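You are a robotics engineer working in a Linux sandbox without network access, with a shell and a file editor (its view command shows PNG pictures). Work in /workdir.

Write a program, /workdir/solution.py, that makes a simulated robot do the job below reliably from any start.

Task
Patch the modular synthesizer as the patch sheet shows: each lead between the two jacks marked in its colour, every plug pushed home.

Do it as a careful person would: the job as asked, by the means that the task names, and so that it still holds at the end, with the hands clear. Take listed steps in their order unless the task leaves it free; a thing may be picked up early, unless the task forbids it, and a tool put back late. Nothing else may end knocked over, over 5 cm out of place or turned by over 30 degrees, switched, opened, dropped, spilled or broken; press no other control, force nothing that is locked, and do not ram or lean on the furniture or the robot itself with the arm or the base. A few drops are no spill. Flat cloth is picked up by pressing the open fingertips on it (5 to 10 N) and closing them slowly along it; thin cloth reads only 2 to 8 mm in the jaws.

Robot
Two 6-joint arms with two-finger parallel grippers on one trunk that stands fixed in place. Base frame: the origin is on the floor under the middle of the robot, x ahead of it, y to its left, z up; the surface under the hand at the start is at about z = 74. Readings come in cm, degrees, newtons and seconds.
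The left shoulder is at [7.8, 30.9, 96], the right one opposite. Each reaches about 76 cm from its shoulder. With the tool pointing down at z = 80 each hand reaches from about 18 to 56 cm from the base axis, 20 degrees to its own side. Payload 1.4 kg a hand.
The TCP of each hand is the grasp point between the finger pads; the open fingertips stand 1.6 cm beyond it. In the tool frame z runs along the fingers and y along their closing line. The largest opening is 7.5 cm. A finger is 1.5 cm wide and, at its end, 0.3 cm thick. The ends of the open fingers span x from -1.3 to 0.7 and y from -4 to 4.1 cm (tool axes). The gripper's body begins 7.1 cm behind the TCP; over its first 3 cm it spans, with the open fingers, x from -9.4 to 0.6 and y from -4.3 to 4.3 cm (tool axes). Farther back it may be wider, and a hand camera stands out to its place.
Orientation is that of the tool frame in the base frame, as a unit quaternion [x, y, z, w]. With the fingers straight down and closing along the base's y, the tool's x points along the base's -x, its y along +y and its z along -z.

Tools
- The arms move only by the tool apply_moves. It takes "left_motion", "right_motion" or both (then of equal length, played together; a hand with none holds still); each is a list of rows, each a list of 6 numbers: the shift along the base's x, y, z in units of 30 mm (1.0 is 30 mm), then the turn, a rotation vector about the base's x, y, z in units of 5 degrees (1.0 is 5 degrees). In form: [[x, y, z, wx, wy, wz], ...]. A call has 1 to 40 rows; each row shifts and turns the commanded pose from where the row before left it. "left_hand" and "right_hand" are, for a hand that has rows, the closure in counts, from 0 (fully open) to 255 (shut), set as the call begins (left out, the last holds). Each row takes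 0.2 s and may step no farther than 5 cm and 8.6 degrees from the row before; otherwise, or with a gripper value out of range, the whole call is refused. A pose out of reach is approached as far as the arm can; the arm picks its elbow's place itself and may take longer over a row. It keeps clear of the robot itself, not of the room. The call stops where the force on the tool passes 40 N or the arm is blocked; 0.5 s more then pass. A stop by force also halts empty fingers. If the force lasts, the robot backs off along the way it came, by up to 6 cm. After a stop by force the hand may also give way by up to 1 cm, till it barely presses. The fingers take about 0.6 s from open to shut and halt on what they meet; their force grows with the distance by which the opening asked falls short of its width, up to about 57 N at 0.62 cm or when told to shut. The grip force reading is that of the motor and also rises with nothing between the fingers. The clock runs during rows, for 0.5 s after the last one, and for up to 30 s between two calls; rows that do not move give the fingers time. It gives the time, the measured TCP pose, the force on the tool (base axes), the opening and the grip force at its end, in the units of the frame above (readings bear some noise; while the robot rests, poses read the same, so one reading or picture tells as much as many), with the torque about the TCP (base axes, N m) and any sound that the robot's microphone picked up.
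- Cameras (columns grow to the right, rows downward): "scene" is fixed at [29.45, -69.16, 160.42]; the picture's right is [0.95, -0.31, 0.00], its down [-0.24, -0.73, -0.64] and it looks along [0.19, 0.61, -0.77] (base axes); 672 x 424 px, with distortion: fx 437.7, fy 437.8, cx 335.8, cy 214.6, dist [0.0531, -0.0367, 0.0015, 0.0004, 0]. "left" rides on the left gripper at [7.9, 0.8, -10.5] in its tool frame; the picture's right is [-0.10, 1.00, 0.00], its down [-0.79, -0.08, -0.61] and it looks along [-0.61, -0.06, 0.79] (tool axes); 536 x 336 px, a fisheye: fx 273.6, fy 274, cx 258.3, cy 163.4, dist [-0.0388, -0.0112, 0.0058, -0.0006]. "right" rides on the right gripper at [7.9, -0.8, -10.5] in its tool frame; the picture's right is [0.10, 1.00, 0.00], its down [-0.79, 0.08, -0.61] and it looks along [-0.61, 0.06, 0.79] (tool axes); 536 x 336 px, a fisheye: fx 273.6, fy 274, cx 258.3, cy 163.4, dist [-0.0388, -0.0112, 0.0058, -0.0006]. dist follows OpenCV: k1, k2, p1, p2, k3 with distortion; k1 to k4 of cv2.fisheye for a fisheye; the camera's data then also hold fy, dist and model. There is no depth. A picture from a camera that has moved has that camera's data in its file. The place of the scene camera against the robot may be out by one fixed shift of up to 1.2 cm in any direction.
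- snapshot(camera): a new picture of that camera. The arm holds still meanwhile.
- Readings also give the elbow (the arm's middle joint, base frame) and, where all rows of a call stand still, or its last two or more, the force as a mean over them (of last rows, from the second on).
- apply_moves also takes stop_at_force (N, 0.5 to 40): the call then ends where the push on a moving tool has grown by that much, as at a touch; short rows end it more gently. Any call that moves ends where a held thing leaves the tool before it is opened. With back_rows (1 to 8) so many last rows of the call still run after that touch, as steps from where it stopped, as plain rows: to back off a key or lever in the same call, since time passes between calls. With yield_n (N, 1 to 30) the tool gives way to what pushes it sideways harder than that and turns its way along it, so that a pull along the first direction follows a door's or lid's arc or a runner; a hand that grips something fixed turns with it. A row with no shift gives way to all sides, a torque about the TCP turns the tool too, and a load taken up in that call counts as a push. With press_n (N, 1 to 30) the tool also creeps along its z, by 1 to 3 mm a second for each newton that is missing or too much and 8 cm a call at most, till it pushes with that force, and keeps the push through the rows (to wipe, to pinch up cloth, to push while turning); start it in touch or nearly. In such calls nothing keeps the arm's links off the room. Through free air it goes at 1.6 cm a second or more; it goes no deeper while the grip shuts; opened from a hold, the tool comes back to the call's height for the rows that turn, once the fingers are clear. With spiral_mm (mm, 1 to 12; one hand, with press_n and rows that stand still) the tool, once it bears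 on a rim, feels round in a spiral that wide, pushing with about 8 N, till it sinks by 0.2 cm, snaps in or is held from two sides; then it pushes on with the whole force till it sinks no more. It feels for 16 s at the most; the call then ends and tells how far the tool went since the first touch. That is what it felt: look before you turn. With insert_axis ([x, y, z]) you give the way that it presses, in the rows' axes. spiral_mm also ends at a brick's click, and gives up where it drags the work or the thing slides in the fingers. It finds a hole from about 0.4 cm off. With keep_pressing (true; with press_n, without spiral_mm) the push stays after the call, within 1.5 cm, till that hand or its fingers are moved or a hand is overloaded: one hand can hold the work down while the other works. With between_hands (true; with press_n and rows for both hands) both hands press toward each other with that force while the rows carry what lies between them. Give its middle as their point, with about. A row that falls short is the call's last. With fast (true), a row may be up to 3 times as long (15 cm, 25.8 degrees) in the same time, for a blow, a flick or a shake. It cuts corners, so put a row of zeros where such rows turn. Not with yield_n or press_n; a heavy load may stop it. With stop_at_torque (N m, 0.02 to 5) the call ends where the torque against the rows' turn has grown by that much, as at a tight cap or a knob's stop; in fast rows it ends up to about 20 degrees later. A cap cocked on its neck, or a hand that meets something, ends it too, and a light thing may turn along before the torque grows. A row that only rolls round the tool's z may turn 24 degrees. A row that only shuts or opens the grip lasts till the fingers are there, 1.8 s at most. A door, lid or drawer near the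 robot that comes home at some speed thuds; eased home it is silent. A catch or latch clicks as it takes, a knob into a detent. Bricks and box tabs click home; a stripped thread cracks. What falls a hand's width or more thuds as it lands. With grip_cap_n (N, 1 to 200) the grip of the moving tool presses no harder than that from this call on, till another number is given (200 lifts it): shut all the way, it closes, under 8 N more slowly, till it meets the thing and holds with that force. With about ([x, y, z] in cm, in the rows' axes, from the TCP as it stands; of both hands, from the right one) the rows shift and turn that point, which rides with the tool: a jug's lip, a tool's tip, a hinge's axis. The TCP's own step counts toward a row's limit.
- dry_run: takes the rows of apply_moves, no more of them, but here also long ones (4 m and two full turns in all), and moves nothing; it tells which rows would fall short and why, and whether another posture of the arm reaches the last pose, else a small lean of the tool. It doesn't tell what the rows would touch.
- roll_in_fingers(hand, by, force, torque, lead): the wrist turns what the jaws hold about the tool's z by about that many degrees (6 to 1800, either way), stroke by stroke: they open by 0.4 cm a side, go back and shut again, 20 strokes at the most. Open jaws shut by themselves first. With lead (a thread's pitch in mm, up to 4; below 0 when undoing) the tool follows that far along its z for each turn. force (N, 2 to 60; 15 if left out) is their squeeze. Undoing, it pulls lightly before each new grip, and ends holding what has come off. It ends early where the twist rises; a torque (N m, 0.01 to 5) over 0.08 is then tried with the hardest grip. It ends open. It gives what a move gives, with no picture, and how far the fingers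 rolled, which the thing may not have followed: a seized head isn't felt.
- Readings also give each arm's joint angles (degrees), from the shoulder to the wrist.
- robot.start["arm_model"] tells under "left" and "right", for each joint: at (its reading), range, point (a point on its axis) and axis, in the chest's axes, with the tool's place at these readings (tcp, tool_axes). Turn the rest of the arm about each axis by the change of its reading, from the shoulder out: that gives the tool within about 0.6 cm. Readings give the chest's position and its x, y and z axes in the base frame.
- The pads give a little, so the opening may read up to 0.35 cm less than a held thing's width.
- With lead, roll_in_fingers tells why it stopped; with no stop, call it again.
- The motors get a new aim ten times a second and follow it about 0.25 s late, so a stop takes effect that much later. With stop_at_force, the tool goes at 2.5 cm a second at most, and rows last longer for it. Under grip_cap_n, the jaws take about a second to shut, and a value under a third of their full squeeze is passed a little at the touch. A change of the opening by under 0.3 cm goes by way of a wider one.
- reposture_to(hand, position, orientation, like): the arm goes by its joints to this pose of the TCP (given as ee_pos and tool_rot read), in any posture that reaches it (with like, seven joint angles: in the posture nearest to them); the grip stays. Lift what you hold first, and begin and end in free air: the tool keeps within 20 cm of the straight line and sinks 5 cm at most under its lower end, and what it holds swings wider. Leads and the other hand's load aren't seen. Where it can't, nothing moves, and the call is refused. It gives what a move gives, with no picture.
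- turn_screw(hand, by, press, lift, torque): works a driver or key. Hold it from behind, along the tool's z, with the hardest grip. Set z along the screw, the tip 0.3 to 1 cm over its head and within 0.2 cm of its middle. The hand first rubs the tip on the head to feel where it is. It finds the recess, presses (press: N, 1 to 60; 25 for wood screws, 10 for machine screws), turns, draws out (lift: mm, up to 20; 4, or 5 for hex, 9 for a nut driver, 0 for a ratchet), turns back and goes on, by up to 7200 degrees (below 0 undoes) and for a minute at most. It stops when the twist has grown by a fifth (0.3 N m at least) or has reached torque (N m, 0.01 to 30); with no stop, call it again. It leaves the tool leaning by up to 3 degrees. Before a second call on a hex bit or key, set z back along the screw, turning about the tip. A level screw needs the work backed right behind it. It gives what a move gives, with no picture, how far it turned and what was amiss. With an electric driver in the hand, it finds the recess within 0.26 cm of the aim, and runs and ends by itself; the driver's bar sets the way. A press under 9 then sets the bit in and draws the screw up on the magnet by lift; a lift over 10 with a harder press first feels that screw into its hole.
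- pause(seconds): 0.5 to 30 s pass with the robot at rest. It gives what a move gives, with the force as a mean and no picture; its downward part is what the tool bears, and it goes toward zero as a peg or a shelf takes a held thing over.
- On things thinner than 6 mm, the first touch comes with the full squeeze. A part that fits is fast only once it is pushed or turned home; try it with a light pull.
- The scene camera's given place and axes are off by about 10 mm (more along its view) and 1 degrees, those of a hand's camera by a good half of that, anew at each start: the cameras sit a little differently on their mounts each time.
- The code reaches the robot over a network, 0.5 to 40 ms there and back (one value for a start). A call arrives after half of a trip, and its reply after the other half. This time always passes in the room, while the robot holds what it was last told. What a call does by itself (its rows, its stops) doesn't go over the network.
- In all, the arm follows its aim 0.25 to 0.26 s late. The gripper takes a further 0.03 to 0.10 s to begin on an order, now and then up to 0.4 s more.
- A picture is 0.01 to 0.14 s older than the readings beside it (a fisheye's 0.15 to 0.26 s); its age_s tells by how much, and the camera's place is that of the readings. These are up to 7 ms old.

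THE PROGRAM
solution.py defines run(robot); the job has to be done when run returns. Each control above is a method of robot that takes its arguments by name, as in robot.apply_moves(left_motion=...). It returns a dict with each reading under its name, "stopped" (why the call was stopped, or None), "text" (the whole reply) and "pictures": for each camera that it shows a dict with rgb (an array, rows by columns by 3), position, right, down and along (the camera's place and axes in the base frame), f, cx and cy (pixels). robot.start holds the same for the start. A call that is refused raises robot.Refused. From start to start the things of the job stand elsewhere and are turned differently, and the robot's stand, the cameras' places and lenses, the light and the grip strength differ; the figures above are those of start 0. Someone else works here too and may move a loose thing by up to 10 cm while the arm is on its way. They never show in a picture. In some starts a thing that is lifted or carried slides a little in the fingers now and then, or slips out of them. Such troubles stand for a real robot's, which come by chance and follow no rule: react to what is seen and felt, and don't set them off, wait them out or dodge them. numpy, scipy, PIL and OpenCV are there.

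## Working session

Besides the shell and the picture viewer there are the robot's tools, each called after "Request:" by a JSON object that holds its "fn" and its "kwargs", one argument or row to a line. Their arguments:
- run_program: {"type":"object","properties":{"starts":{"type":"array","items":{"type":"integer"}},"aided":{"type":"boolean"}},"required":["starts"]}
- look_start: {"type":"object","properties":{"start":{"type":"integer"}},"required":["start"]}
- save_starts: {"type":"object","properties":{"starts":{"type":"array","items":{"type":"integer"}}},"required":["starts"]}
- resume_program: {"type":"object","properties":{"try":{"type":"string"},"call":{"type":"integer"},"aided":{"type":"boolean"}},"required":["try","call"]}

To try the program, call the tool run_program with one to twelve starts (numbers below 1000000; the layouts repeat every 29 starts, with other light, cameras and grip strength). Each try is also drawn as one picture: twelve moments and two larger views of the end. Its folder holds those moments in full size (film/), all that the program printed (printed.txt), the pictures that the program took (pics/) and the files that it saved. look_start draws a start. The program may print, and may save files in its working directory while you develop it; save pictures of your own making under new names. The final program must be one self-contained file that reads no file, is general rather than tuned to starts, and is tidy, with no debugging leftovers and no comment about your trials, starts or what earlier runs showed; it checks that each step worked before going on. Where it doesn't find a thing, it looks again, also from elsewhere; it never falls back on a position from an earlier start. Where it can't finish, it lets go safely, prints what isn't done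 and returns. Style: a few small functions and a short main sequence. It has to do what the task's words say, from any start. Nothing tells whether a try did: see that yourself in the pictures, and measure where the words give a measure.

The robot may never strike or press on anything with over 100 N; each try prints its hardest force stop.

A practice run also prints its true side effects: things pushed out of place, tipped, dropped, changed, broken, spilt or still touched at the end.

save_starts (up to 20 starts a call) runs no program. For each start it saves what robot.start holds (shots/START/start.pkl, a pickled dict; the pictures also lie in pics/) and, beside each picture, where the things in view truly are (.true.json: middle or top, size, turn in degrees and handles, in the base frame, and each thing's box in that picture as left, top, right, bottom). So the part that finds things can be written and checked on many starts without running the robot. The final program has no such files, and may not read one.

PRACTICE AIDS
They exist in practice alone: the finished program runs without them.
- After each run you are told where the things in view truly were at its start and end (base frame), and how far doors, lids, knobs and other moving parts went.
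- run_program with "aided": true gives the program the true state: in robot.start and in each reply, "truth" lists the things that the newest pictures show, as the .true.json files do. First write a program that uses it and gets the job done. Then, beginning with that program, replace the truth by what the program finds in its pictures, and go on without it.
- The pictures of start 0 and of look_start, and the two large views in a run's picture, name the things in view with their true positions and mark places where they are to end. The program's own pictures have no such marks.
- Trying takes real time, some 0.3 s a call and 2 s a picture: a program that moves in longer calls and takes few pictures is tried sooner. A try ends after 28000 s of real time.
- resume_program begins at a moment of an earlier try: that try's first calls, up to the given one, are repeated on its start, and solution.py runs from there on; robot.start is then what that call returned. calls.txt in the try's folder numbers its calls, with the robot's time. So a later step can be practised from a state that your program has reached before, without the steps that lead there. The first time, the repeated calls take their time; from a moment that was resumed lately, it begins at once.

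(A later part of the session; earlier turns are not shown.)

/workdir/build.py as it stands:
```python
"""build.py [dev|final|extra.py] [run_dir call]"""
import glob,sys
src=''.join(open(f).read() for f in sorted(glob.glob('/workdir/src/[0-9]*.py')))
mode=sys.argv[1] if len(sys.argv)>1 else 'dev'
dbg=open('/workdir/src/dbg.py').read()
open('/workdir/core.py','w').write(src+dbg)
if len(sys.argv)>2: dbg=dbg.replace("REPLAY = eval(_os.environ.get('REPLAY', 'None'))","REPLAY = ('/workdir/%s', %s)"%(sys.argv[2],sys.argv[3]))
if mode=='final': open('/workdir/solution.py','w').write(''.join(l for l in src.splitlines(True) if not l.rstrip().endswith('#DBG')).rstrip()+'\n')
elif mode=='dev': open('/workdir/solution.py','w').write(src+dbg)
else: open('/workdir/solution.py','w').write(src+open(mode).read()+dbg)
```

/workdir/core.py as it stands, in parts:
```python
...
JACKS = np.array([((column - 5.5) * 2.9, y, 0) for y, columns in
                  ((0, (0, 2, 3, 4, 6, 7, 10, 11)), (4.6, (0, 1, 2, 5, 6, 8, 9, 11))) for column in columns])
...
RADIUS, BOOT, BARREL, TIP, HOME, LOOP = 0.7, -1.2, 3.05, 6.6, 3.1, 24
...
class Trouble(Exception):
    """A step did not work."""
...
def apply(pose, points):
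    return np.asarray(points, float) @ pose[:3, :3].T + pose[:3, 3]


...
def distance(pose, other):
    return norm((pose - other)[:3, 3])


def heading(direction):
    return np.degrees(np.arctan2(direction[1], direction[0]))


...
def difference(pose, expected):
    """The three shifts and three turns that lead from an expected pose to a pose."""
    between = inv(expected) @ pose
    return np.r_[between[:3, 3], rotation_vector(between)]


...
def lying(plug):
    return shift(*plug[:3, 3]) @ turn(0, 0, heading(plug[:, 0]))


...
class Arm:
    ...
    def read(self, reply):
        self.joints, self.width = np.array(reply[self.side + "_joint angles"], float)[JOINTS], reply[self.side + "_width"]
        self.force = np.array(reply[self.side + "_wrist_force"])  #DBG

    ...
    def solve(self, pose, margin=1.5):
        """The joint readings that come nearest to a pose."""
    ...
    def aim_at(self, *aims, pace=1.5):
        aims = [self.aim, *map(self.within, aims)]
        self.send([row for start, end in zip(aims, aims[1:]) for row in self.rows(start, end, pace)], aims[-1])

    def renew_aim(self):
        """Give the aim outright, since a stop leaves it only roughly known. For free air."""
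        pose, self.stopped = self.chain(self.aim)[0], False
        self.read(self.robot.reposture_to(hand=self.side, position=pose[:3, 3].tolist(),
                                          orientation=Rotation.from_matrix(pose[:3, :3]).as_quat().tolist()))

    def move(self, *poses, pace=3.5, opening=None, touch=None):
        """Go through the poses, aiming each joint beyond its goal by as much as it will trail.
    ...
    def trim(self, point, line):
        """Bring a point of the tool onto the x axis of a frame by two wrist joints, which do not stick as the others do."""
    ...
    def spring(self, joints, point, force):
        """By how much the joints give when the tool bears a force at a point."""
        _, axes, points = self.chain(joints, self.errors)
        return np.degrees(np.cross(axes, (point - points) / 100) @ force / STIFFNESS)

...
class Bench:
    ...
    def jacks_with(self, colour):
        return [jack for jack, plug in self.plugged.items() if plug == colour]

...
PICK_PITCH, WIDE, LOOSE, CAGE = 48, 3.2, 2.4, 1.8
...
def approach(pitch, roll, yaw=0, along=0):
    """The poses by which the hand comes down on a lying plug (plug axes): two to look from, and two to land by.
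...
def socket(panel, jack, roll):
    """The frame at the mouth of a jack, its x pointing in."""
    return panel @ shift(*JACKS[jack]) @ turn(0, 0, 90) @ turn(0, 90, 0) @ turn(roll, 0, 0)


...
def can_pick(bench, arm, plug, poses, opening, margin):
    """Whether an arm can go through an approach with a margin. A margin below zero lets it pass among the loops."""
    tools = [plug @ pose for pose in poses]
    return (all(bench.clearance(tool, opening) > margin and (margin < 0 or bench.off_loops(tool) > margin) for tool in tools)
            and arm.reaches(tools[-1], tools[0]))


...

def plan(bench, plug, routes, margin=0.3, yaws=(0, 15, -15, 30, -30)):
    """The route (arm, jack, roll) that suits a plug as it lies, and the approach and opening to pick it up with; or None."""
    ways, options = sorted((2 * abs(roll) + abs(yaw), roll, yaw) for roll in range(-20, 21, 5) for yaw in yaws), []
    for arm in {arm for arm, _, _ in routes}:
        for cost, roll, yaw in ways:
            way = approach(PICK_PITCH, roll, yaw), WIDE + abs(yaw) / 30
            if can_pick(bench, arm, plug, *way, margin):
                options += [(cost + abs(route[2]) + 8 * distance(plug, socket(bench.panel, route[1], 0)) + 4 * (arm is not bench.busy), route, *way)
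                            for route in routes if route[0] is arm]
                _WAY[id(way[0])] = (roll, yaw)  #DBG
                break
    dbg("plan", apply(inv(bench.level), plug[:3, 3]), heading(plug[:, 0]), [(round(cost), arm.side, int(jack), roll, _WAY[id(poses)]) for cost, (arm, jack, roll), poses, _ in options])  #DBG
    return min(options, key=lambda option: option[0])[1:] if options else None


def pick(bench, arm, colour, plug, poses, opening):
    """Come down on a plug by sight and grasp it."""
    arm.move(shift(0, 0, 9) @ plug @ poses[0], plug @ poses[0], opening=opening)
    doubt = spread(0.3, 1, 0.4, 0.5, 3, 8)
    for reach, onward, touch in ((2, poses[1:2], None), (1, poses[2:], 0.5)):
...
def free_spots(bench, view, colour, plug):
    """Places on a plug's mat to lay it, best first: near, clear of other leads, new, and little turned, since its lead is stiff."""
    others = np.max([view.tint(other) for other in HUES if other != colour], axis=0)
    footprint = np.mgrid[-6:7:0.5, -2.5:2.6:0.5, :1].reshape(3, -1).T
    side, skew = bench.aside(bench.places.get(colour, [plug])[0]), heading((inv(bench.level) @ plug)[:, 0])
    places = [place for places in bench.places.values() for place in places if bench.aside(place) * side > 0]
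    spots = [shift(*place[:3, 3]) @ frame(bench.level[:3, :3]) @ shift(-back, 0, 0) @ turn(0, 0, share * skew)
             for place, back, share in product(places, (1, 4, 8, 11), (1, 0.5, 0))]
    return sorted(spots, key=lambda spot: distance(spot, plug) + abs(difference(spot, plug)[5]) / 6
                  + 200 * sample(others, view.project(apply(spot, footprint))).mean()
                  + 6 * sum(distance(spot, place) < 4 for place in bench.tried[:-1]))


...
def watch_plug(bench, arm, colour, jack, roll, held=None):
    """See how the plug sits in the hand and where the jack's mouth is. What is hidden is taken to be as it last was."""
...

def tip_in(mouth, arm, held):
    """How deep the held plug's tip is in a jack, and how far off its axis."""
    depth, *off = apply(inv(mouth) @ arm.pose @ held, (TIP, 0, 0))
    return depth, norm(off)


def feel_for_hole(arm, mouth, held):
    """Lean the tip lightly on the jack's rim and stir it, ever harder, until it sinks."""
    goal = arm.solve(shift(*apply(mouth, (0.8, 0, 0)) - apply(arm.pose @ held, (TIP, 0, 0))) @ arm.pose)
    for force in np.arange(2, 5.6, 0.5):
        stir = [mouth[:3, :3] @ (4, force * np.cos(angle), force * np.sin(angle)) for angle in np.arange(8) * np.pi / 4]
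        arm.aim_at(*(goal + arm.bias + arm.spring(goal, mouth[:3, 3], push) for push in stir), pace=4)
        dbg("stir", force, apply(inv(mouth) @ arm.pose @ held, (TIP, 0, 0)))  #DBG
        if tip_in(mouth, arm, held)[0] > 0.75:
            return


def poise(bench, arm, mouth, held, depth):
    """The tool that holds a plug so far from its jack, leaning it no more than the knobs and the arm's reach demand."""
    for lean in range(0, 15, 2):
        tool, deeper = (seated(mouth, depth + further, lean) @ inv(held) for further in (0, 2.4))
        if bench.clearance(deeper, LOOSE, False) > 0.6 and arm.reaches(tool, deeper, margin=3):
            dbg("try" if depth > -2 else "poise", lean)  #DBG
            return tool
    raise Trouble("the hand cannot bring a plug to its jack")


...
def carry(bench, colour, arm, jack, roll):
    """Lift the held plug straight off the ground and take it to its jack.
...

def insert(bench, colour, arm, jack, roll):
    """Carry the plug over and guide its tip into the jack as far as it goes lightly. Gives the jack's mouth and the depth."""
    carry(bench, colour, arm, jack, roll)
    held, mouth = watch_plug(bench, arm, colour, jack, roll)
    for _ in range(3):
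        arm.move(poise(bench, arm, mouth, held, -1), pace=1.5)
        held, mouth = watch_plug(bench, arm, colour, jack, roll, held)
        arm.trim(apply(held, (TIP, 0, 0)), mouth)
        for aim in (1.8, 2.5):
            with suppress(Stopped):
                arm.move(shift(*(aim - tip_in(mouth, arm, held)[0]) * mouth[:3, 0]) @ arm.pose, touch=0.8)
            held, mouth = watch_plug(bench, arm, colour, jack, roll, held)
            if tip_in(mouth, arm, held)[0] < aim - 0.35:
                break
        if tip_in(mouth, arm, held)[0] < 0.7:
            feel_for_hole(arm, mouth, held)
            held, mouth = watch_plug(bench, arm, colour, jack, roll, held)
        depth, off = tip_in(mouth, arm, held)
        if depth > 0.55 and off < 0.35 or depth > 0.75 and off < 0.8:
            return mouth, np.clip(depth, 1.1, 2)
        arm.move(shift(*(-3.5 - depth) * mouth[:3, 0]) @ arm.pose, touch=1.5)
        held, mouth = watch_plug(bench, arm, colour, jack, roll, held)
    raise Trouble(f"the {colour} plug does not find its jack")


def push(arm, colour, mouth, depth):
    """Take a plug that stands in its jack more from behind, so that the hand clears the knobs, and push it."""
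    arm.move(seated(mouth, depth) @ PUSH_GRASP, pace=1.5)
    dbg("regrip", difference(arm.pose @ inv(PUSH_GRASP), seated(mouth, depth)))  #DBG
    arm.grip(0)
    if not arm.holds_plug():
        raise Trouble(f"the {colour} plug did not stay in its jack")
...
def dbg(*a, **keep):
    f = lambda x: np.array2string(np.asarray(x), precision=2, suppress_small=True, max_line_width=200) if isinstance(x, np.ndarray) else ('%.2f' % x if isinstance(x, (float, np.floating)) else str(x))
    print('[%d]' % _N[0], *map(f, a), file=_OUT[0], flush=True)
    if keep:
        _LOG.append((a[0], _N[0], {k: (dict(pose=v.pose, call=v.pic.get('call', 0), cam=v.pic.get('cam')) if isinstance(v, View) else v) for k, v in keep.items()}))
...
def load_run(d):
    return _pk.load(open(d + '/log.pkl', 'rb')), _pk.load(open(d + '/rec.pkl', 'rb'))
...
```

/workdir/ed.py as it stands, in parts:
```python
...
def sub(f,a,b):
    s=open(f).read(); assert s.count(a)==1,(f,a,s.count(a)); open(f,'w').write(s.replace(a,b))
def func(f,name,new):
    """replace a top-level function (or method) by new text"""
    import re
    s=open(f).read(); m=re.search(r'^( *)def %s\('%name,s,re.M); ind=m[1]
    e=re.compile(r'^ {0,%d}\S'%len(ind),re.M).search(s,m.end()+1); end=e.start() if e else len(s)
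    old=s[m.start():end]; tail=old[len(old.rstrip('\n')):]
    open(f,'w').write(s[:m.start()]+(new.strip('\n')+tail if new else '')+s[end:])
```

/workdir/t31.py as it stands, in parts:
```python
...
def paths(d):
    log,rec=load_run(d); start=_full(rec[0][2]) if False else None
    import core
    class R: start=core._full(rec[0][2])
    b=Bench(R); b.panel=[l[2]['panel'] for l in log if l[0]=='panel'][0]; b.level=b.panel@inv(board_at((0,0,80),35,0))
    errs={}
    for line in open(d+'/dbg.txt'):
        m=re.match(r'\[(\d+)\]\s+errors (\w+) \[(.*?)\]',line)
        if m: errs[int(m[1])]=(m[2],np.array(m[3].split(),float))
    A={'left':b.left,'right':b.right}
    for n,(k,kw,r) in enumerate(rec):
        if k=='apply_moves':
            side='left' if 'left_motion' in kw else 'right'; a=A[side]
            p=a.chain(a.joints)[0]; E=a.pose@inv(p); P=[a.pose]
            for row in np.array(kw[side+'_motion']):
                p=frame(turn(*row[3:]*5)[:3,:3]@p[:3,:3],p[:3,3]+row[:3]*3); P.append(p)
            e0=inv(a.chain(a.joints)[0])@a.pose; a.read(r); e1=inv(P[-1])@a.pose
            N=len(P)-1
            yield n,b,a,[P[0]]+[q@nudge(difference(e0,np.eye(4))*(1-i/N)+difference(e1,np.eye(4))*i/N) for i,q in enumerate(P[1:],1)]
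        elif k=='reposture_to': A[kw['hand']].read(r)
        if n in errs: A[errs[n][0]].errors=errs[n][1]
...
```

```bash
cd /workdir; python3 summ.py runs/026_start{60,64,100,39,75} | cut -c1-150
```

```text
runs/026_start60
    yellow 2 [15] (9,24,h0) L r0 p(0, 0) a0.9 z0.9 p50 T4 d0.1 ~~~~~~~~d-0.0 T4 d0.9 | 20N
    yellow 4 [58] (6,26,h20) L r0 p(0, 0) a1.1 z0.9 p49 T6 d0.1 ~d0.9 | | 16N 20N
    purple 6 twist [121] (12,-41,h4) R r0 p(0, 0) a0.6 z1.0 p49 T2 d1.1 | 16N 20N
    purple 5 [150] (6,-39,h-48) L r0 p(0, 0) a0.1 z1.0 p48 T0 d1.1 | 20N
    blue 13 twist [202] (9,-24,h4) L r0 p(0, 0) a0.6 z0.9 p49 T0 d1.1 | 20N
    blue 9 [231] (6,-25,h-32) L r0 p(10, 0) a0.6 z1.1 p48 T0 d1.1 | 20N
    orange 15 twist [269] (10,-32,h3) R r0 p(0, 0) a1.2 z0.9 p50 T0 d1.1 | 16N 20N
    orange 14 [295] (8,-33,h-35) L r0 p(0, 0) a0.6 z1.0 p48 T0 d1.0 | 20N
    red 8 twist [341] (8,33,h-0) L r0 p(0, 0) a0.4 z0.9 p49 T0 d1.1 | 20N
    red 10 [366] (7,35,h30) L r0 p(0, 0) a1.1 z0.9 p49 T0 d1.2 | 20N
    green 11 twist [413] (8,41,h-0) L r0 p(0, 0) a0.2 z1.0 p53 T0 d1.1 | 20N
   TROUBLE the left arm stopped short [440] (-1,28,h62) L r0 p(20, -30) a1.0 z1.8 p48 s0.5 T0 s0.5 s0.4 ~~~!!apply_moves stopped in row 10 (left hand)
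   TROUBLE no loose green plug is to be seen 
   TROUBLE no loose green plug is to be seen 
   TROUBLE no loose green plug is to be seen 
runs/026_start64
    yellow 2 [15] (4,23,h2) L r0 p(-5, 0) a0.6 z1.0 p49 T2 d-0.1 ~~~~~~~~d0.9 | 20N
    yellow 4 [49] (4,27,h28) L r0 p(0, 0) a1.1 z0.9 p50 T6 d0.7 ~~~~~~~~d1.1 | 24N
    purple 6 twist [109] (12,-41,h3) L r0 p(0, 0) a0.6 z1.0 p48 T4 d0.1 ~d1.0 | 20N
    purple 5 [140] (4,-39,h-43) L r0 p(0, 0) share0.72 a-0.1 z1.0 p48 T0 d1.1 | 20N
    blue 13 twist [191] (10,-24,h3) L r0 p(0, 0) a0.6 z1.0 p49 T0 d1.0 | 20N
    blue 9 [218] (3,-23,h-34) L r0 p(0, 30) a0.3 z0.9 p49 T0 d1.0 | 20N
    red 8 [245] (3,32,h2) L r0 p(0, 0) a0.6 z1.0 p49 T0 d1.1 | 20N
    red 10 [272] (4,36,h43) L r0 p(0, 0) a0.8 z1.0 p49 T0 d1.0 | 20N
    orange 15 twist [316] (11,-33,h2) L r0 p(0, 0) a0.6 z0.9 p50 T0 d1.1 | 20N
    orange 14 [348] (5,-32,h-34) L r0 p(0, 0) a0.9 z1.0 p49 T0 d1.0 | 20N
    green 11 twist [394] (2,40,h2) L r0 p(0, 0) a0.5 z0.9 p49 T0 d1.1 | 20N
    green 12 [419] (-1,36,h65) L r0 p(-15, 0) RELAY left margin [433] (-3,31,h68) L r0 p(5, -15) a0.6 z1.0 p49 T0 d0.3 ~d1.0 | 24N
runs/026_start100
    yellow 2 [15] (8,23,h-0) L r0 p(-10, 0) a0.7 z1.1 p49 T4 d0.8 | 24N
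    yellow 4 [43] (8,26,h24) L r0 p(0, 0) a0.8 z1.0 p49 T4 d0.9 | 24N
    purple 6 twist [90] (4,-42,h-6) L r0 p(0, 0) a0.2 z1.0 p48 T2 d1.1 | 20N
    purple 5 [118] (-1,-38,h-47) L r0 p(0, 0) a0.1 z0.9 p48 T0 d1.2 | 20N
    blue 13 twist [166] (6,-25,h-4) L r0 p(0, 0) a0.7 z1.0 p49 T0 d1.1 | 20N
    blue 9 [196] (2,-26,h-34) L r0 p(0, 15) a1.0 z1.0 p48 T2 d0.9 | 24N
    red 8 [225] (8,31,h-0) L r0 p(0, 0) a0.3 z1.0 p48 T0 d1.0 | 20N
    red 10 [255] (4,31,h33) L r0 p(0, 0) a0.8 z0.9 p49 T0 d1.0 | 20N
    orange 15 [285] (5,-34,h-5) L r0 p(0, 0) a0.7 z1.0 p49 T0 d1.0 | 20N
    orange 14 [314] (3,-35,h-44) L r0 p(0, 0) a0.6 z1.0 p48 T0 d0.9 | 20N
    green 11 [345] (8,40,h-1) L r0 p(0, 0) a0.1 z0.9 p48 T0 d-0.0 ~~d0.9 | 16N 20N
   TROUBLE the green plug does not find its jack [377] (1,30,h60) L r0 p(0, -15) a-0.3 z0.6 p54 T0 s0.4 s0.4 d0.4 ~~~~~~~~s0.5 s0.4 T0 s0.5 d0.2 ~~~~~
    green 12 [447] (-3,35,h54) L r0 p(0, 0) RELAY left margin [463] (-3,35,h57) L r0 p(-5, 0) RELAY left margin [477] (-3,35,h63) L r0 p(-10, 0) RELAY
runs/026_start39
    yellow 2 [15] (5,23,h-2) L r-15 p(-5, 0) a0.6 z1.0 p49 T4 d0.9 | 16N 20N
    yellow 4 [43] (6,28,h27) L r-30 p(0, 0) a0.5 z0.9 p49 T2 d0.9 | 16N 20N
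    purple 6 [71] (6,-41,h-1) R r5 p(0, 0) a0.2 z1.0 p49 T2 d1.1 | 20N
    purple 5 [99] (1,-37,h-41) R r15 p(0, 0) a0.3 z1.3 p48 T2 d1.1 | 20N
    blue 13 [127] (6,-24,h0) R r35 p(0, 0) a0.3 z0.9 p48 T2 d-0.0 ~~~~~~~~d1.0 | 20N
    blue 9 [164] (1,-23,h-36) R r45 p(0, 30) a0.1 z1.0 p49 T0 d1.1 | 16N 20N
    red 8 [195] (5,32,h-1) L r-20 p(0, 0) a1.1 z0.9 p49 T0 d1.0 | 16N 20N
    red 10 [223] (4,34,h41) L r-25 p(0, 0) a0.6 z1.0 p48 T4 d-0.1 ~d0.9 | 20N
    orange 15 [252] (6,-32,h-0) R r35 p(0, 0) a0.4 z0.9 p49 T0 d1.0 | 16N 20N
    orange 14 [280] (2,-32,h-49) R r35 p(0, 0) a0.6 z0.9 p48 T4 d0.7 | 20N
    green 11 [311] (6,40,h-1) L r-40 p(0, 0) a0.6 z1.0 p49 T4 d0.1 ~d1.1 | 20N
    green 12 [343] (-3,27,h66) L r-40 p(-5, -30) a-1.1 z1.3 p49 T0 d1.5 d2.1 | 24N
runs/026_start75
    yellow 2 [15] (4,24,h2) L r0 p(0, 0) a0.5 z0.9 p49 T2 d1.0 | 20N
    yellow 4 [41] (5,27,h38) L r-10 p(0, 0) a0.7 z0.9 p49 T4 d0.9 | 24N
    purple 6 [71] (-6,-39,h3) R r30 p(0, 0) a1.1 z1.0 p49 T6 s0.6 s0.6 d0.1 ~~~~~~~~d0.7 | | 16N 20N
    purple 5 [119] (-6,-38,h-49) R r40 p(0, 0) a-0.7 z1.0 p48 T0 NOPANEL d0.6 ~d2.1 | 20N
    blue 13 [148] (-4,-23,h4) L r-30 p(0, 0) a0.3 z1.0 p48 T2 d1.0 | 20N
    blue 9 [180] (-3,-25,h-39) L r-10 p(0, 15) a-0.0 z1.1 p49 T0 d1.9 d2.2 | | 16N 20N
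    orange 15 [222] (-5,-31,h3) R r45 p(0, 0) a1.0 z1.0 p50 T0 d0.9 | 16N 20N
    orange 14 [252] (-3,-34,h-56) L r-35 p(0, 0) a0.8 z1.2 p48 T4 d0.8 | 20N
    red 8 [279] (4,33,h2) L r-5 p(0, 0) a-0.0 z0.9 p48 T0 d0.8 | 20N
    red 10 [308] (6,35,h47) L r-10 p(0, 0) a0.5 z0.9 p49 T0 d1.1 | 16N 20N
    green 11 [336] (5,41,h3) L r-25 p(0, 0) a0.4 z0.9 p48 T4 d0.2 ~d0.9 | 24N
    green 12 [369] (-3,28,h71) L r-25 p(0, -30) a-0.5 z1.1 p48 T0 d1.3 | 20N
```

```bash
cd /workdir; cat t31.py | head -40; cat > t54.py <<'E'
from core import *
import core,glob,re,sys
R=[]
for d in sorted(glob.glob(sys.argv[1])):
    log,rec=load_run(d); truth={l[1]:l[2] for l in log if l[0]=='truth'}
    L=open(d+'/dbg.txt').read().split('\n')
    mv={int(l[1:l.index(']')]):l for l in L if ' move ' in l}
    P=[l for l in log if l[0]=='plug']; H=[l for l in log if l[0]=='held']
    for p in P:
        n=p[1]; h=[x for x in H if n+5<=x[1]<=n+6]
        if not h or n+2 not in mv: continue
        plug=lying(p[2]['plug']); c=p[2]['colour']; h=h[0][2]
        vec=lambda l,i:np.array(re.findall(r'\[([^\]]*)\]',l)[i].split(),float)
        def tr(m):
            T=[t for t in truth[m] if t['name']==c+' plug']
            if not T: return None
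            t=min(T,key=lambda t:norm(np.array(t['centre'])-plug[:3,3])); return np.array(t['centre']),t['tilt']
        t=[tr(m) for m in (n,n+1,n+2,n+3)]
        if any(x is None for x in t): continue
        x=plug[:3,0]
        land=apply(inv(plug),vec(mv[n+1],1)); cage=apply(inv(plug),vec(mv[n+2],1))
        along=(inv(h['plug'])@h['tool'])[:3,3]
        p1=[q for q in P if q[1]==n-2][0][2]['plug']
        eye=apply(inv(plug),p[2]['v']['pose'][:3,3])
        R.append([plug[2,3],p1[2,3],land[0],land[2],cage[0],cage[2],(t[2][0]-t[0][0])@x,(t[3][0]-t[0][0])@x,along[0],along[2],eye[0],eye[2]])
        print(d[-3:],n,c[:3],np.round(R[-1],2),[k[1] for k in t])
R=np.array(R); np.set_printoptions(precision=2,suppress=True); print(R.mean(0),R.std(0),sep='\n')
y=R[:,8]+R[:,7]-R[:,4]; print('unexplained',y.mean(),y.std())
A=np.c_[np.ones(len(R)),R[:,5],R[:,0]-75.6]; c=np.linalg.lstsq(A,y,rcond=None)[0]; print(c,(y-A@c).std())
E
python3 t54.py 'runs/026_start*' | cut -c1-140 | tail -70
```

```text
"""clearance of the hand along the commanded paths of a run"""
from core import *
import sys,re
def paths(d):
    log,rec=load_run(d); start=_full(rec[0][2]) if False else None
    import core
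    class R: start=core._full(rec[0][2])
    b=Bench(R); b.panel=[l[2]['panel'] for l in log if l[0]=='panel'][0]; b.level=b.panel@inv(board_at((0,0,80),35,0))
    errs={}
    for line in open(d+'/dbg.txt'):
        m=re.match(r'\[(\d+)\]\s+errors (\w+) \[(.*?)\]',line)
        if m: errs[int(m[1])]=(m[2],np.array(m[3].split(),float))
    A={'left':b.left,'right':b.right}
    for n,(k,kw,r) in enumerate(rec):
        if k=='apply_moves':
            side='left' if 'left_motion' in kw else 'right'; a=A[side]
            p=a.chain(a.joints)[0]; E=a.pose@inv(p); P=[a.pose]
            for row in np.array(kw[side+'_motion']):
                p=frame(turn(*row[3:]*5)[:3,:3]@p[:3,:3],p[:3,3]+row[:3]*3); P.append(p)
            e0=inv(a.chain(a.joints)[0])@a.pose; a.read(r); e1=inv(P[-1])@a.pose
            N=len(P)-1
            yield n,b,a,[P[0]]+[q@nudge(difference(e0,np.eye(4))*(1-i/N)+difference(e1,np.eye(4))*i/N) for i,q in enumerate(P[1:],1)]
        elif k=='reposture_to': A[kw['hand']].read(r)
        if n in errs: A[errs[n][0]].errors=errs[n][1]
if __name__=='__main__':
  for d in sys.argv[1:]:
    print(d)
    for n,b,a,P in paths(d):
        kn=[]
        for t in P:
            p=apply(inv(b.panel)@t,hand_points(a.width))
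            kn.append([np.max([np.hypot(p[:,0]-k[0],p[:,1]-k[1])-0.9,p[:,2]-1.6],axis=0).min() for k in KNOBS])
        kn=np.array(kn); c=np.array([b.clearance(t,a.width,False) for t in P])
        if kn.min()<0.6 or c.min()<0.3: print(n,a.side,len(P),'knob %.1f #%d at row %d'%(kn.min(),kn.min(0).argmin(),kn.min(1).argmin()),'all %.1f at %d'%(c.min(),c.argmin()))
t39 347 gre [ 7.574e+01  7.549e+01  7.000e-02  1.170e+00  3.000e-01  1.020e+00
  1.700e-01  2.100e-01 -1.140e+00  1.280e+00 -9.450e+00  6.640e+00] [90, 90, 89, 90]
t60 19 yel [ 75.63  75.82  -0.1    0.93   0.46   0.92   0.     0.     0.89   0.94
 -14.8    7.7 ] [90, 90, 90, 90]
t60 62 yel [ 7.558e+01  7.574e+01 -9.000e-02  9.600e-01  5.100e-01  9.800e-01
  0.000e+00 -3.000e-02  1.110e+00  9.500e-01 -1.466e+01  7.810e+00] [90, 90, 90, 90]
t60 125 pur [ 75.69  75.65  -0.16   0.83   0.3    0.79   0.     0.     0.62   0.96
 -13.9    8.09] [90, 90, 90, 90]
t60 156 pur [ 7.645e+01  7.631e+01 -2.900e-01  1.090e+00 -4.000e-02  9.100e-01
  0.000e+00  7.000e-02  1.000e-01  9.600e-01 -1.450e+01  7.890e+00] [90, 90, 90, 90]
t60 207 blu [ 7.555e+01  7.569e+01 -2.700e-01  1.100e+00  7.000e-02  1.070e+00
 -1.000e-02 -2.000e-02  5.800e-01  9.500e-01 -1.454e+01  8.100e+00] [90, 90, 90, 90]
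t60 236 blu [ 7.603e+01  7.612e+01 -0.000e+00  1.350e+00  1.500e-01  1.210e+00
  3.000e-02  9.000e-02  5.900e-01  1.150e+00 -1.444e+01  8.080e+00] [90, 90, 90, 90]
t60 345 red [ 75.84  75.75  -0.34   0.83   0.17   0.84   0.    -0.     0.36   0.94
 -14.54   7.51] [90, 90, 90, 90]
t60 370 red [ 7.574e+01  7.594e+01  2.000e-02  1.030e+00  4.800e-01  1.060e+00
  0.000e+00  0.000e+00  1.150e+00  9.500e-01 -1.460e+01  8.030e+00] [90, 90, 90, 90]
t60 417 gre [ 75.95  75.7   -0.28   0.87   0.1    0.89   0.     0.     0.19   0.97
 -14.23   7.5 ] [90, 90, 90, 90]
t60 444 gre [ 7.570e+01  7.566e+01 -1.200e-01  1.670e+00  2.100e-01  1.610e+00
 -8.000e-02  2.000e-02  9.800e-01  1.760e+00 -9.400e+00  1.116e+01] [82, 82, 90, 90]
t64 19 yel [ 7.581e+01  7.585e+01 -1.400e-01  9.300e-01  2.300e-01  9.200e-01
  0.000e+00  1.000e-02  6.000e-01  1.010e+00 -1.492e+01  8.520e+00] [90, 90, 90, 90]
t64 53 yel [ 7.567e+01  7.565e+01  1.200e-01  9.900e-01  4.000e-01  9.500e-01
  0.000e+00  4.000e-02  1.120e+00  9.500e-01 -1.507e+01  8.640e+00] [90, 90, 90, 90]
t64 114 pur [ 76.12  76.16  -0.16   1.23   0.17   1.18   0.    -0.     0.55   0.99
 -14.95   8.8 ] [90, 90, 90, 90]
t64 145 pur [ 76.68  76.59  -0.09   1.08  -0.08   0.72   0.3    0.29  -0.09   0.99
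 -14.78   8.76] [90, 89, 90, 90]
t64 196 blu [ 7.593e+01  7.568e+01 -8.000e-02  8.800e-01  6.000e-02  8.800e-01
  0.000e+00 -0.000e+00  5.500e-01  9.600e-01 -1.475e+01  8.630e+00] [90, 90, 90, 90]
t64 223 blu [ 75.67  75.62   0.09   1.     0.3    1.03   0.52   0.31   0.3    0.89
 -10.66   8.55] [90, 90, 90, 91]
t64 249 red [ 7.588e+01  7.574e+01 -1.000e-01  9.300e-01  3.200e-01  8.800e-01
  0.000e+00  1.000e-02  6.300e-01  9.800e-01 -1.484e+01  8.610e+00] [90, 90, 90, 90]
t64 276 red [ 7.601e+01  7.604e+01  3.000e-02  9.800e-01  3.600e-01  9.900e-01
  0.000e+00 -7.000e-02  7.700e-01  9.700e-01 -1.509e+01  8.780e+00] [90, 90, 90, 90]
t64 398 gre [ 7.594e+01  7.573e+01 -1.100e-01  1.040e+00 -4.000e-02  8.800e-01
  0.000e+00  0.000e+00  4.600e-01  9.400e-01 -1.474e+01  8.680e+00] [90, 90, 90, 90]
t64 437 gre [ 7.577e+01  7.578e+01  1.500e-01  1.240e+00  4.200e-01  1.200e+00
  1.100e-01  5.000e-02  5.900e-01  9.800e-01 -1.338e+01  9.340e+00] [90, 90, 86, 88]
t65 19 blu [ 75.55  75.61  -0.11   1.1    0.21   0.98   0.     0.     0.66   0.93
 -14.72   8.91] [90, 90, 90, 90]
t75 19 yel [ 7.569e+01  7.579e+01 -1.000e-02  1.000e+00  3.000e-01  9.000e-01
  0.000e+00 -1.000e-02  5.300e-01  9.500e-01 -1.561e+01  8.870e+00] [90, 90, 90, 90]
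t75 45 yel [ 7.564e+01  7.567e+01  6.000e-02  1.010e+00  2.700e-01  9.900e-01
  0.000e+00 -4.000e-02  7.300e-01  9.500e-01 -1.564e+01  8.930e+00] [90, 90, 90, 90]
t75 75 pur [ 7.558e+01  7.566e+01  5.000e-02  9.800e-01  6.000e-01  1.000e+00
  1.000e-01  9.000e-02  1.110e+00  9.800e-01 -1.519e+01  8.210e+00] [90, 90, 90, 90]
t75 123 pur [ 7.597e+01  7.549e+01 -1.700e-01  7.900e-01  1.100e-01  7.400e-01
  0.000e+00  6.000e-02 -6.900e-01  9.700e-01 -1.502e+01  7.680e+00] [86, 86, 86, 86]
t75 153 blu [ 7.570e+01  7.583e+01 -2.600e-01  9.300e-01  5.000e-02  8.800e-01
  0.000e+00  1.000e-01  2.700e-01  9.600e-01 -1.545e+01  9.190e+00] [90, 90, 90, 91]
t75 185 blu [ 7.536e+01  7.572e+01  3.000e-02  1.120e+00  4.200e-01  1.210e+00
  9.000e-02  3.000e-02 -2.000e-02  1.070e+00 -1.433e+01  9.660e+00] [90, 90, 87, 87]
t75 283 red [ 7.597e+01  7.577e+01 -2.400e-01  7.900e-01  2.000e-02  7.700e-01
  0.000e+00  1.000e-01 -1.000e-02  9.100e-01 -1.547e+01  8.600e+00] [90, 90, 90, 90]
t75 312 red [ 7.598e+01  7.588e+01 -0.000e+00  9.100e-01  1.600e-01  8.600e-01
 -1.000e-02 -1.000e-02  4.600e-01  9.200e-01 -1.545e+01  8.760e+00] [90, 90, 90, 90]
t75 340 gre [ 7.575e+01  7.561e+01 -5.000e-02  9.200e-01  2.500e-01  9.600e-01
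  0.000e+00  0.000e+00  3.800e-01  9.400e-01 -1.541e+01  8.630e+00] [90, 90, 90, 90]
t75 373 gre [75.62 75.53  0.26  1.1   0.6   1.11  0.31  0.38 -0.46  1.05 -9.6   8.63] [90, 90, 89, 89]
t97 18 blu [ 75.64  75.65  -0.23   0.97   0.25   1.05   0.29   0.29   0.39   0.92
 -14.18   8.28] [90, 90, 90, 90]
[ 75.8   75.79  -0.07   1.03   0.22   0.98   0.05   0.06   0.45   0.99
 -14.42   8.52]
[0.23 0.23 0.16 0.17 0.17 0.16 0.11 0.11 0.45 0.15 1.61 0.68]
unexplained 0.28613401290410073 0.3661991232708428
[ 0.01  0.29 -0.02] 0.36302419213098797
```

```bash
cd /workdir; cat ed.py t51.py
```

```text
G,V,P,A,B,F,J=['/workdir/src/'+n for n in ('1_geometry.py','2_vision.py','3_plugs.py','4_arm.py','5_bench.py','6_fetch.py','7_job.py')]
def sub(f,a,b):
    s=open(f).read(); assert s.count(a)==1,(f,a,s.count(a)); open(f,'w').write(s.replace(a,b))
def func(f,name,new):
    """replace a top-level function (or method) by new text"""
    import re
    s=open(f).read(); m=re.search(r'^( *)def %s\('%name,s,re.M); ind=m[1]
    e=re.compile(r'^ {0,%d}\S'%len(ind),re.M).search(s,m.end()+1); end=e.start() if e else len(s)
    old=s[m.start():end]; tail=old[len(old.rstrip('\n')):]
    open(f,'w').write(s[:m.start()]+(new.strip('\n')+tail if new else '')+s[end:])
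"""re-plan the recorded picks with the present planner"""
from t31 import *
import core,glob,time
from multiprocessing import Pool
SH=dict(red=[8,10],blue=[9,13],green=[11,12],orange=[14,15],yellow=[2,4],purple=[5,6])
def one(d):
    said=[]; core.dbg=lambda *a,**k:said.append(a)
    for _,b,_,_ in paths(d): pass
    log,rec=load_run(d); out=d[5:]+' x%.0f y%.0f:'%tuple(b.panel[:2,3]); colour=None; RO={}; fresh=False
    for l in open(d+'/dbg.txt'):
        w=l.split(); n=int(w[0][1:-1]) if l[0]=='[' else 0
        if n>560: break
        if w[1]=='places': b.places={c:[b.level@shift(*p,75.6) for p in P] for c,P in eval(l[l.index('{'):]).items()}
        if w[1]=='lookout' and w[2]!='all': colour=w[2]; fresh=True; view=view_of(rec,[x for x in log if x[0]=='lookout' and x[1]==n][-1][2]['v'])
        if w[1]=='HOME': b.plugged[int(w[3])]=w[2]
        if w[1]=='plan' and fresh:
            fresh=False; v=[float(x) for x in re.findall(r'-?\d+\.?\d*',l[l.index('plan'):])]; plug=b.level@shift(*v[:3]); plug=shift(*plug[:3,3])@turn(0,0,v[3])
            for a in b.arms:
                for j in SH[colour]:
                    if (a,j) not in RO: RO[a,j]=roll_at(b,a,j)
            routes=[(a,j,RO[a,j]) for a in b.arms for j in SH[colour] if RO[a,j] is not None and j not in b.plugged]
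            t=time.time(); c=plan(b,plug,routes); s=' %s(%.0f,%.0f,h%.0f)'%(colour[0],v[0],v[1],v[3])
            if c:
                way=core._WAY[id(c[1])]
                if way[1]: out+=s+'%s%s;'%(c[0][0].side[0].upper(),way)
            else:
                spot=next((s for s in free_spots(b,view,colour,plug) if plan(b,s,routes,1.5,[0])),None)
                if spot is None: out+=s+'NOSPOT;'; continue
                try: awkward_grasp(b,plug,spot,b.arms); a=said[-1]; out+=s+'RELAY %s m%s a%s y%s r%s p%s t%s'%(a[1][0],a[3],a[5],a[7],a[9],a[11],a[13])+' to(%.0f,%.0f,h%.0f) %.0fs;'%(*apply(inv(b.level),spot[:3,3])[:2],a[15],time.time()-t)
                except Trouble: out+=s+'NOGRASP;'
    return out
if __name__=='__main__':
    for o in Pool(2).imap(one,sorted(sum((glob.glob(p) for p in sys.argv[1:]),[]))): print(o,flush=True)
```

```bash
cd /workdir; cat > /tmp/e.py <<'E'
from ed import *
func(J,'tip_in','''
def tip_in(mouth, arm, held):
    """Where the held plug's tip is in a jack: its depth, and how far off the axis it is either way."""
    return apply(inv(mouth) @ arm.pose @ held, (TIP, 0, 0))
''')
func(J,'feel_for_hole','''
def feel_for_hole(arm, mouth, held):
    """Lean the tip on the jack's rim and stir it, steering it toward the middle, until it sinks."""
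    tip, lean = tip_in(mouth, arm, held), np.array([5.0, 0, 0])
    goal, sunk = arm.solve(shift(*mouth[:3, :3] @ ((tip[0] + 0.8, 0, 0) - tip)) @ arm.pose), tip[0] + 0.6
    for force in (2.5, 3.2, 4):
        lean += (0.5, *np.clip(-4 * tip[1:], -1.5, 1.5))
        stir = [lean + (0, force * np.cos(angle), force * np.sin(angle)) for angle in np.arange(8) * np.pi / 4] + [lean]
        arm.aim_at(*(goal + arm.bias + arm.spring(goal, mouth[:3, 3], mouth[:3, :3] @ push) for push in stir), pace=4)
        tip = tip_in(mouth, arm, held)
        dbg("stir", force, tip)  #DBG
        if tip[0] > sunk:
            return
''')
sub(J,'for further in (0, 2.4))','for further in (0, 2))')
func(J,'insert','''
def insert(bench, colour, arm, jack, roll):
    """Carry the plug over and guide its tip into the jack as far as it goes lightly. Gives the jack's mouth and the depth.

    A miss tells how deep the rim seems to be. The aim is then varied, most in the way that the plug may tilt in the fingers.
    """
    carry(bench, colour, arm, jack, roll)
    (held, mouth), rim = watch_plug(bench, arm, colour, jack, roll), 0.3
    for aside in (shift(0, y, z) for y, z in ((0, 0), (0, 0.3), (0, -0.3), (0, 0), (0, 0.65), (0.3, 0.15), (-0.3, 0.15))):
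        arm.move(poise(bench, arm, mouth @ aside, held, min(rim, 0) - 0.55), pace=1.5)
        held, mouth = watch_plug(bench, arm, colour, jack, roll, held)
        arm.trim(apply(held, (TIP, 0, 0)), mouth @ aside)
        for aim in (1.8, 2.5):
            with suppress(Stopped):
                arm.move(shift(*(aim - tip_in(mouth, arm, held)[0]) * mouth[:3, 0]) @ arm.pose, touch=0.8)
            held, mouth = watch_plug(bench, arm, colour, jack, roll, held)
            if tip_in(mouth, arm, held)[0] < aim - 0.35:
                break
        if tip_in(mouth, arm, held)[0] < rim + 0.5:
            rim = min(rim, tip_in(mouth, arm, held)[0])
            with suppress(Stopped):
                feel_for_hole(arm, mouth @ aside, held)
            held, mouth = watch_plug(bench, arm, colour, jack, roll, held)
        depth, *off = tip_in(mouth @ aside, arm, held)
        if depth > max(rim + 0.5, 0.4) + 0.5 * max(norm(off) - 0.3, 0) and norm(off) < 0.8:
            return mouth, np.clip(depth, 1.1, 2)
        arm.move(shift(*(-3 - depth) * mouth[:3, 0]) @ arm.pose, touch=1.5)
        if arm.stopped:
            arm.renew_aim()
    raise Trouble(f"the {colour} plug does not find its jack")
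''')
func(F,'plan','''
def plan(bench, plug, routes, margin=0.3, yaws=(0, 15, -15, 30, -30)):
    """The route (arm, jack, roll) that suits a plug as it lies, and the approach and opening to pick it up with; or None.

    The plug is taken farther forward if the fingers will turn it, or if it goes to the upper row, where the knobs leave room.
    """
    ways, options = sorted((2 * abs(roll) + abs(yaw), roll, yaw) for roll in range(-10, 11, 5) for yaw in yaws), []
    forward = 0.3 * all(JACKS[jack, 1] for _, jack, _ in routes)
    for arm in {arm for arm, _, _ in routes}:
        for cost, roll, yaw in ways:
            way = approach(PICK_PITCH, roll, yaw, forward + abs(yaw) / 50), WIDE + abs(yaw) / 30
            if can_pick(bench, arm, plug, *way, margin):
                options += [(cost + abs(route[2]) + 8 * distance(plug, socket(bench.panel, route[1], 0)) + 4 * (arm is not bench.busy), route, *way)
                            for route in routes if route[0] is arm]
                _WAY[id(way[0])] = (roll, yaw)  #DBG
                break
    dbg("plan", apply(inv(bench.level), plug[:3, 3]), heading(plug[:, 0]), [(round(cost), arm.side, int(jack), roll, _WAY[id(poses)]) for cost, (arm, jack, roll), poses, _ in options])  #DBG
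    return min(options, key=lambda option: option[0])[1:] if options else None
''')
sub(F,'''clear of other leads, new, and little turned, since its lead is stiff."""''','''clear of other leads, new, and with its stiff lead little turned or stretched."""''')
sub(F,'''    return sorted(spots, key=lambda spot: distance(spot, plug) + abs(difference(spot, plug)[5]) / 6
''','''    return sorted(spots, key=lambda spot: distance(spot, plug) + abs(difference(spot, plug)[5]) / 6
                  + 3 * sum(max(distance(spot, socket(bench.panel, jack, 0)) - 28, 0) for jack in bench.jacks_with(colour))
''')
E
python3 /tmp/e.py; python3 build.py; time python3 t51.py 'runs/026_start60' 'runs/026_start64' 'runs/026_start100' 'runs/026_start39' 'runs/026_start75' 'runs/024_start[3457]*' 'runs/023_*'
```

```text
023_start31 x31 y14: y(4,25,h31)L(0, -15); b(6,-25,h-37)L(0, 15); g(0,27,h55)RELAY l m0.3 a0 y0 r0 p0 t0 to(4,29,h25) 0s;
023_start35 x33 y26: b(4,-23,h-31)L(0, 30); g(-2,29,h59)RELAY l m0.3 a0 y0 r0 p0 t0 to(2,28,h28) 0s;
023_start36 x48 y20: p(1,-41,h-1)L(0, -15); g(-3,29,h64)L(0, -15); g(-3,29,h64)L(0, -15); g(-3,30,h68)L(0, -15);
023_start42 x37 y26: y(-2,21,h33)RELAY l m0.3 a0 y0 r-10 p20 t0 to(0,27,h17) 0s; b(0,-23,h-36)L(0, 30); g(2,28,h55)L(0, -15);
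023_start46 x49 y15: y(-3,20,h39)RELAY l m0.3 a1 y0 r-20 p-15 t0 to(-4,24,h39) 0s; y(-3,20,h39)RELAY l m0.3 a1 y0 r-30 p20 t0 to(-4,24,h39) 0s; y(-4,20,h39)RELAY l m0.3 a1 y0 r-30 p-15 t0 to(-4,24,h39) 0s; y(-2,9,h20)NOGRASP; y(-2,9,h20)NOGRASP; y(-2,9,h20)NOGRASP; b(-3,-26,h-41)L(0, 15); r(-3,28,h56)L(0, -15); o(-8,-3,h42)RELAY l m-0.2 a0 y180 r0 p-15 t0 to(-8,-22,h42) 0s; g(1,28,h66)L(0, -15); y(-4,20,h39)RELAY l m0.3 a1 y0 r-20 p-15 t0 to(-4,24,h24) 0s; y(-4,20,h38)RELAY l m0.3 a1 y0 r-30 p0 t0 to(-4,24,h23) 0s; y(-3,20,h38)RELAY l m0.3 a1 y0 r-20 p-15 t0 to(-4,24,h23) 0s;
023_start68 x47 y-7: y(3,20,h20)RELAY l m0.3 a1 y0 r-30 p-15 t0 to(-5,28,h20) 0s; y(-2,19,h0)NOGRASP; y(3,20,h20)RELAY l m0.3 a1 y0 r-30 p-15 t0 to(-5,28,h20) 0s; y(3,20,h13)RELAY l m0.3 a0 y0 r-30 p-15 t0 to(-5,28,h13) 0s; y(-13,15,h150)R(-5, -30); y(-4,19,h20)RELAY l m-0.2 a4 y0 r-20 p-15 t0 to(-5,28,h20) 0s; y(-4,19,h20)RELAY l m-0.2 a4 y0 r-20 p-15 t0 to(-5,28,h20) 0s; y(-13,15,h150)R(0, -30); b(1,-23,h-32)R(0, 30); g(-3,26,h60)L(0, -30);
024_start31 x31 y14: b(7,-24,h-40)L(0, 30); b(9,-27,h-31)L(0, 15); g(-1,27,h60)RELAY l m0.3 a0 y0 r0 p0 t0 to(4,28,h28) 0s;
024_start46 x49 y15: b(-1,-24,h-30)L(5, 15); o(-5,-18,h-15)RELAY r m-0.2 a0 y0 r30 p20 t0 to(-5,-23,h-15) 0s; o(-3,-20,h-48)RELAY r m0.3 a0 y0 r10 p-15 t0 to(-6,-27,h-20) 0s; o(-4,-22,h-62)RELAY r m0.3 a0 y0 r0 p-15 t0 to(-6,-27,h-27) 0s; o(-4,-23,h-31)L(0, 15); g(-1,26,h66)L(0, -30);
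024_start56 x45 y25: g(-4,30,h68)L(0, -15);
024_start71 x37 y26: g(1,28,h58)L(0, -15);
026_start100 x37 y26: g(1,30,h60)L(0, -15); g(-3,25,h54)RELAY l m0.3 a0 y0 r0 p-15 t0 to(0,27,h28) 0s; g(-8,26,h57)RELAY l m0.3 a0 y0 r0 p0 t0 to(0,27,h29) 0s; g(-5,29,h63)RELAY l m0.3 a0 y0 r0 p0 t0 to(0,27,h1) 0s; g(-6,28,h62)RELAY l m0.3 a0 y0 r0 p0 t0 to(0,27,h1) 0s; g(-5,30,h64)L(10, -15);
026_start39 x47 y-8: b(1,-23,h-36)R(0, 30); g(-3,27,h66)L(0, -30);multiprocessing.pool.RemoteTraceback: 
"""
Traceback (most recent call last):
  File "/workdir/t51.py", line 14, in one
    if w[1]=='lookout' and w[2]!='all': colour=w[2]; fresh=True; view=view_of(rec,[x for x in log if x[0]=='lookout' and x[1]==n][-1][2]['v'])
                                                                      ~~~~~~~^^^^^^^^^^^^^^^^^^^^^^^^^^^^^^^^^^^^^^^^^^^^^^^^^^^^^^^^^^^^^^^^^
  File "/workdir/core.py", line 1270, in view_of
    return View(_full(rec[v['call']][2])['pictures'][v['cam']], v['pose'])
                          ~^^^^^^^^
TypeError: 'NoneType' object is not subscriptable
"""

The above exception was the direct cause of the following exception:

Traceback (most recent call last):
  File "/workdir/t51.py", line 33, in <module>
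    for o in Pool(2).imap(one,sorted(sum((glob.glob(p) for p in sys.argv[1:]),[]))): print(o,flush=True)
             ~~~~~~~~~~~~^^^^^^^^^^^^^^^^^^^^^^^^^^^^^^^^^^^^^^^^^^^^^^^^^^^^^^^^^^
TypeError: 'NoneType' object is not subscriptable

real	0m25.258s
user	0m49.395s
sys	0m0.488s
```

```bash
cd /workdir; python3 build.py; cp -r src src_029
```

```text
(no output)
```

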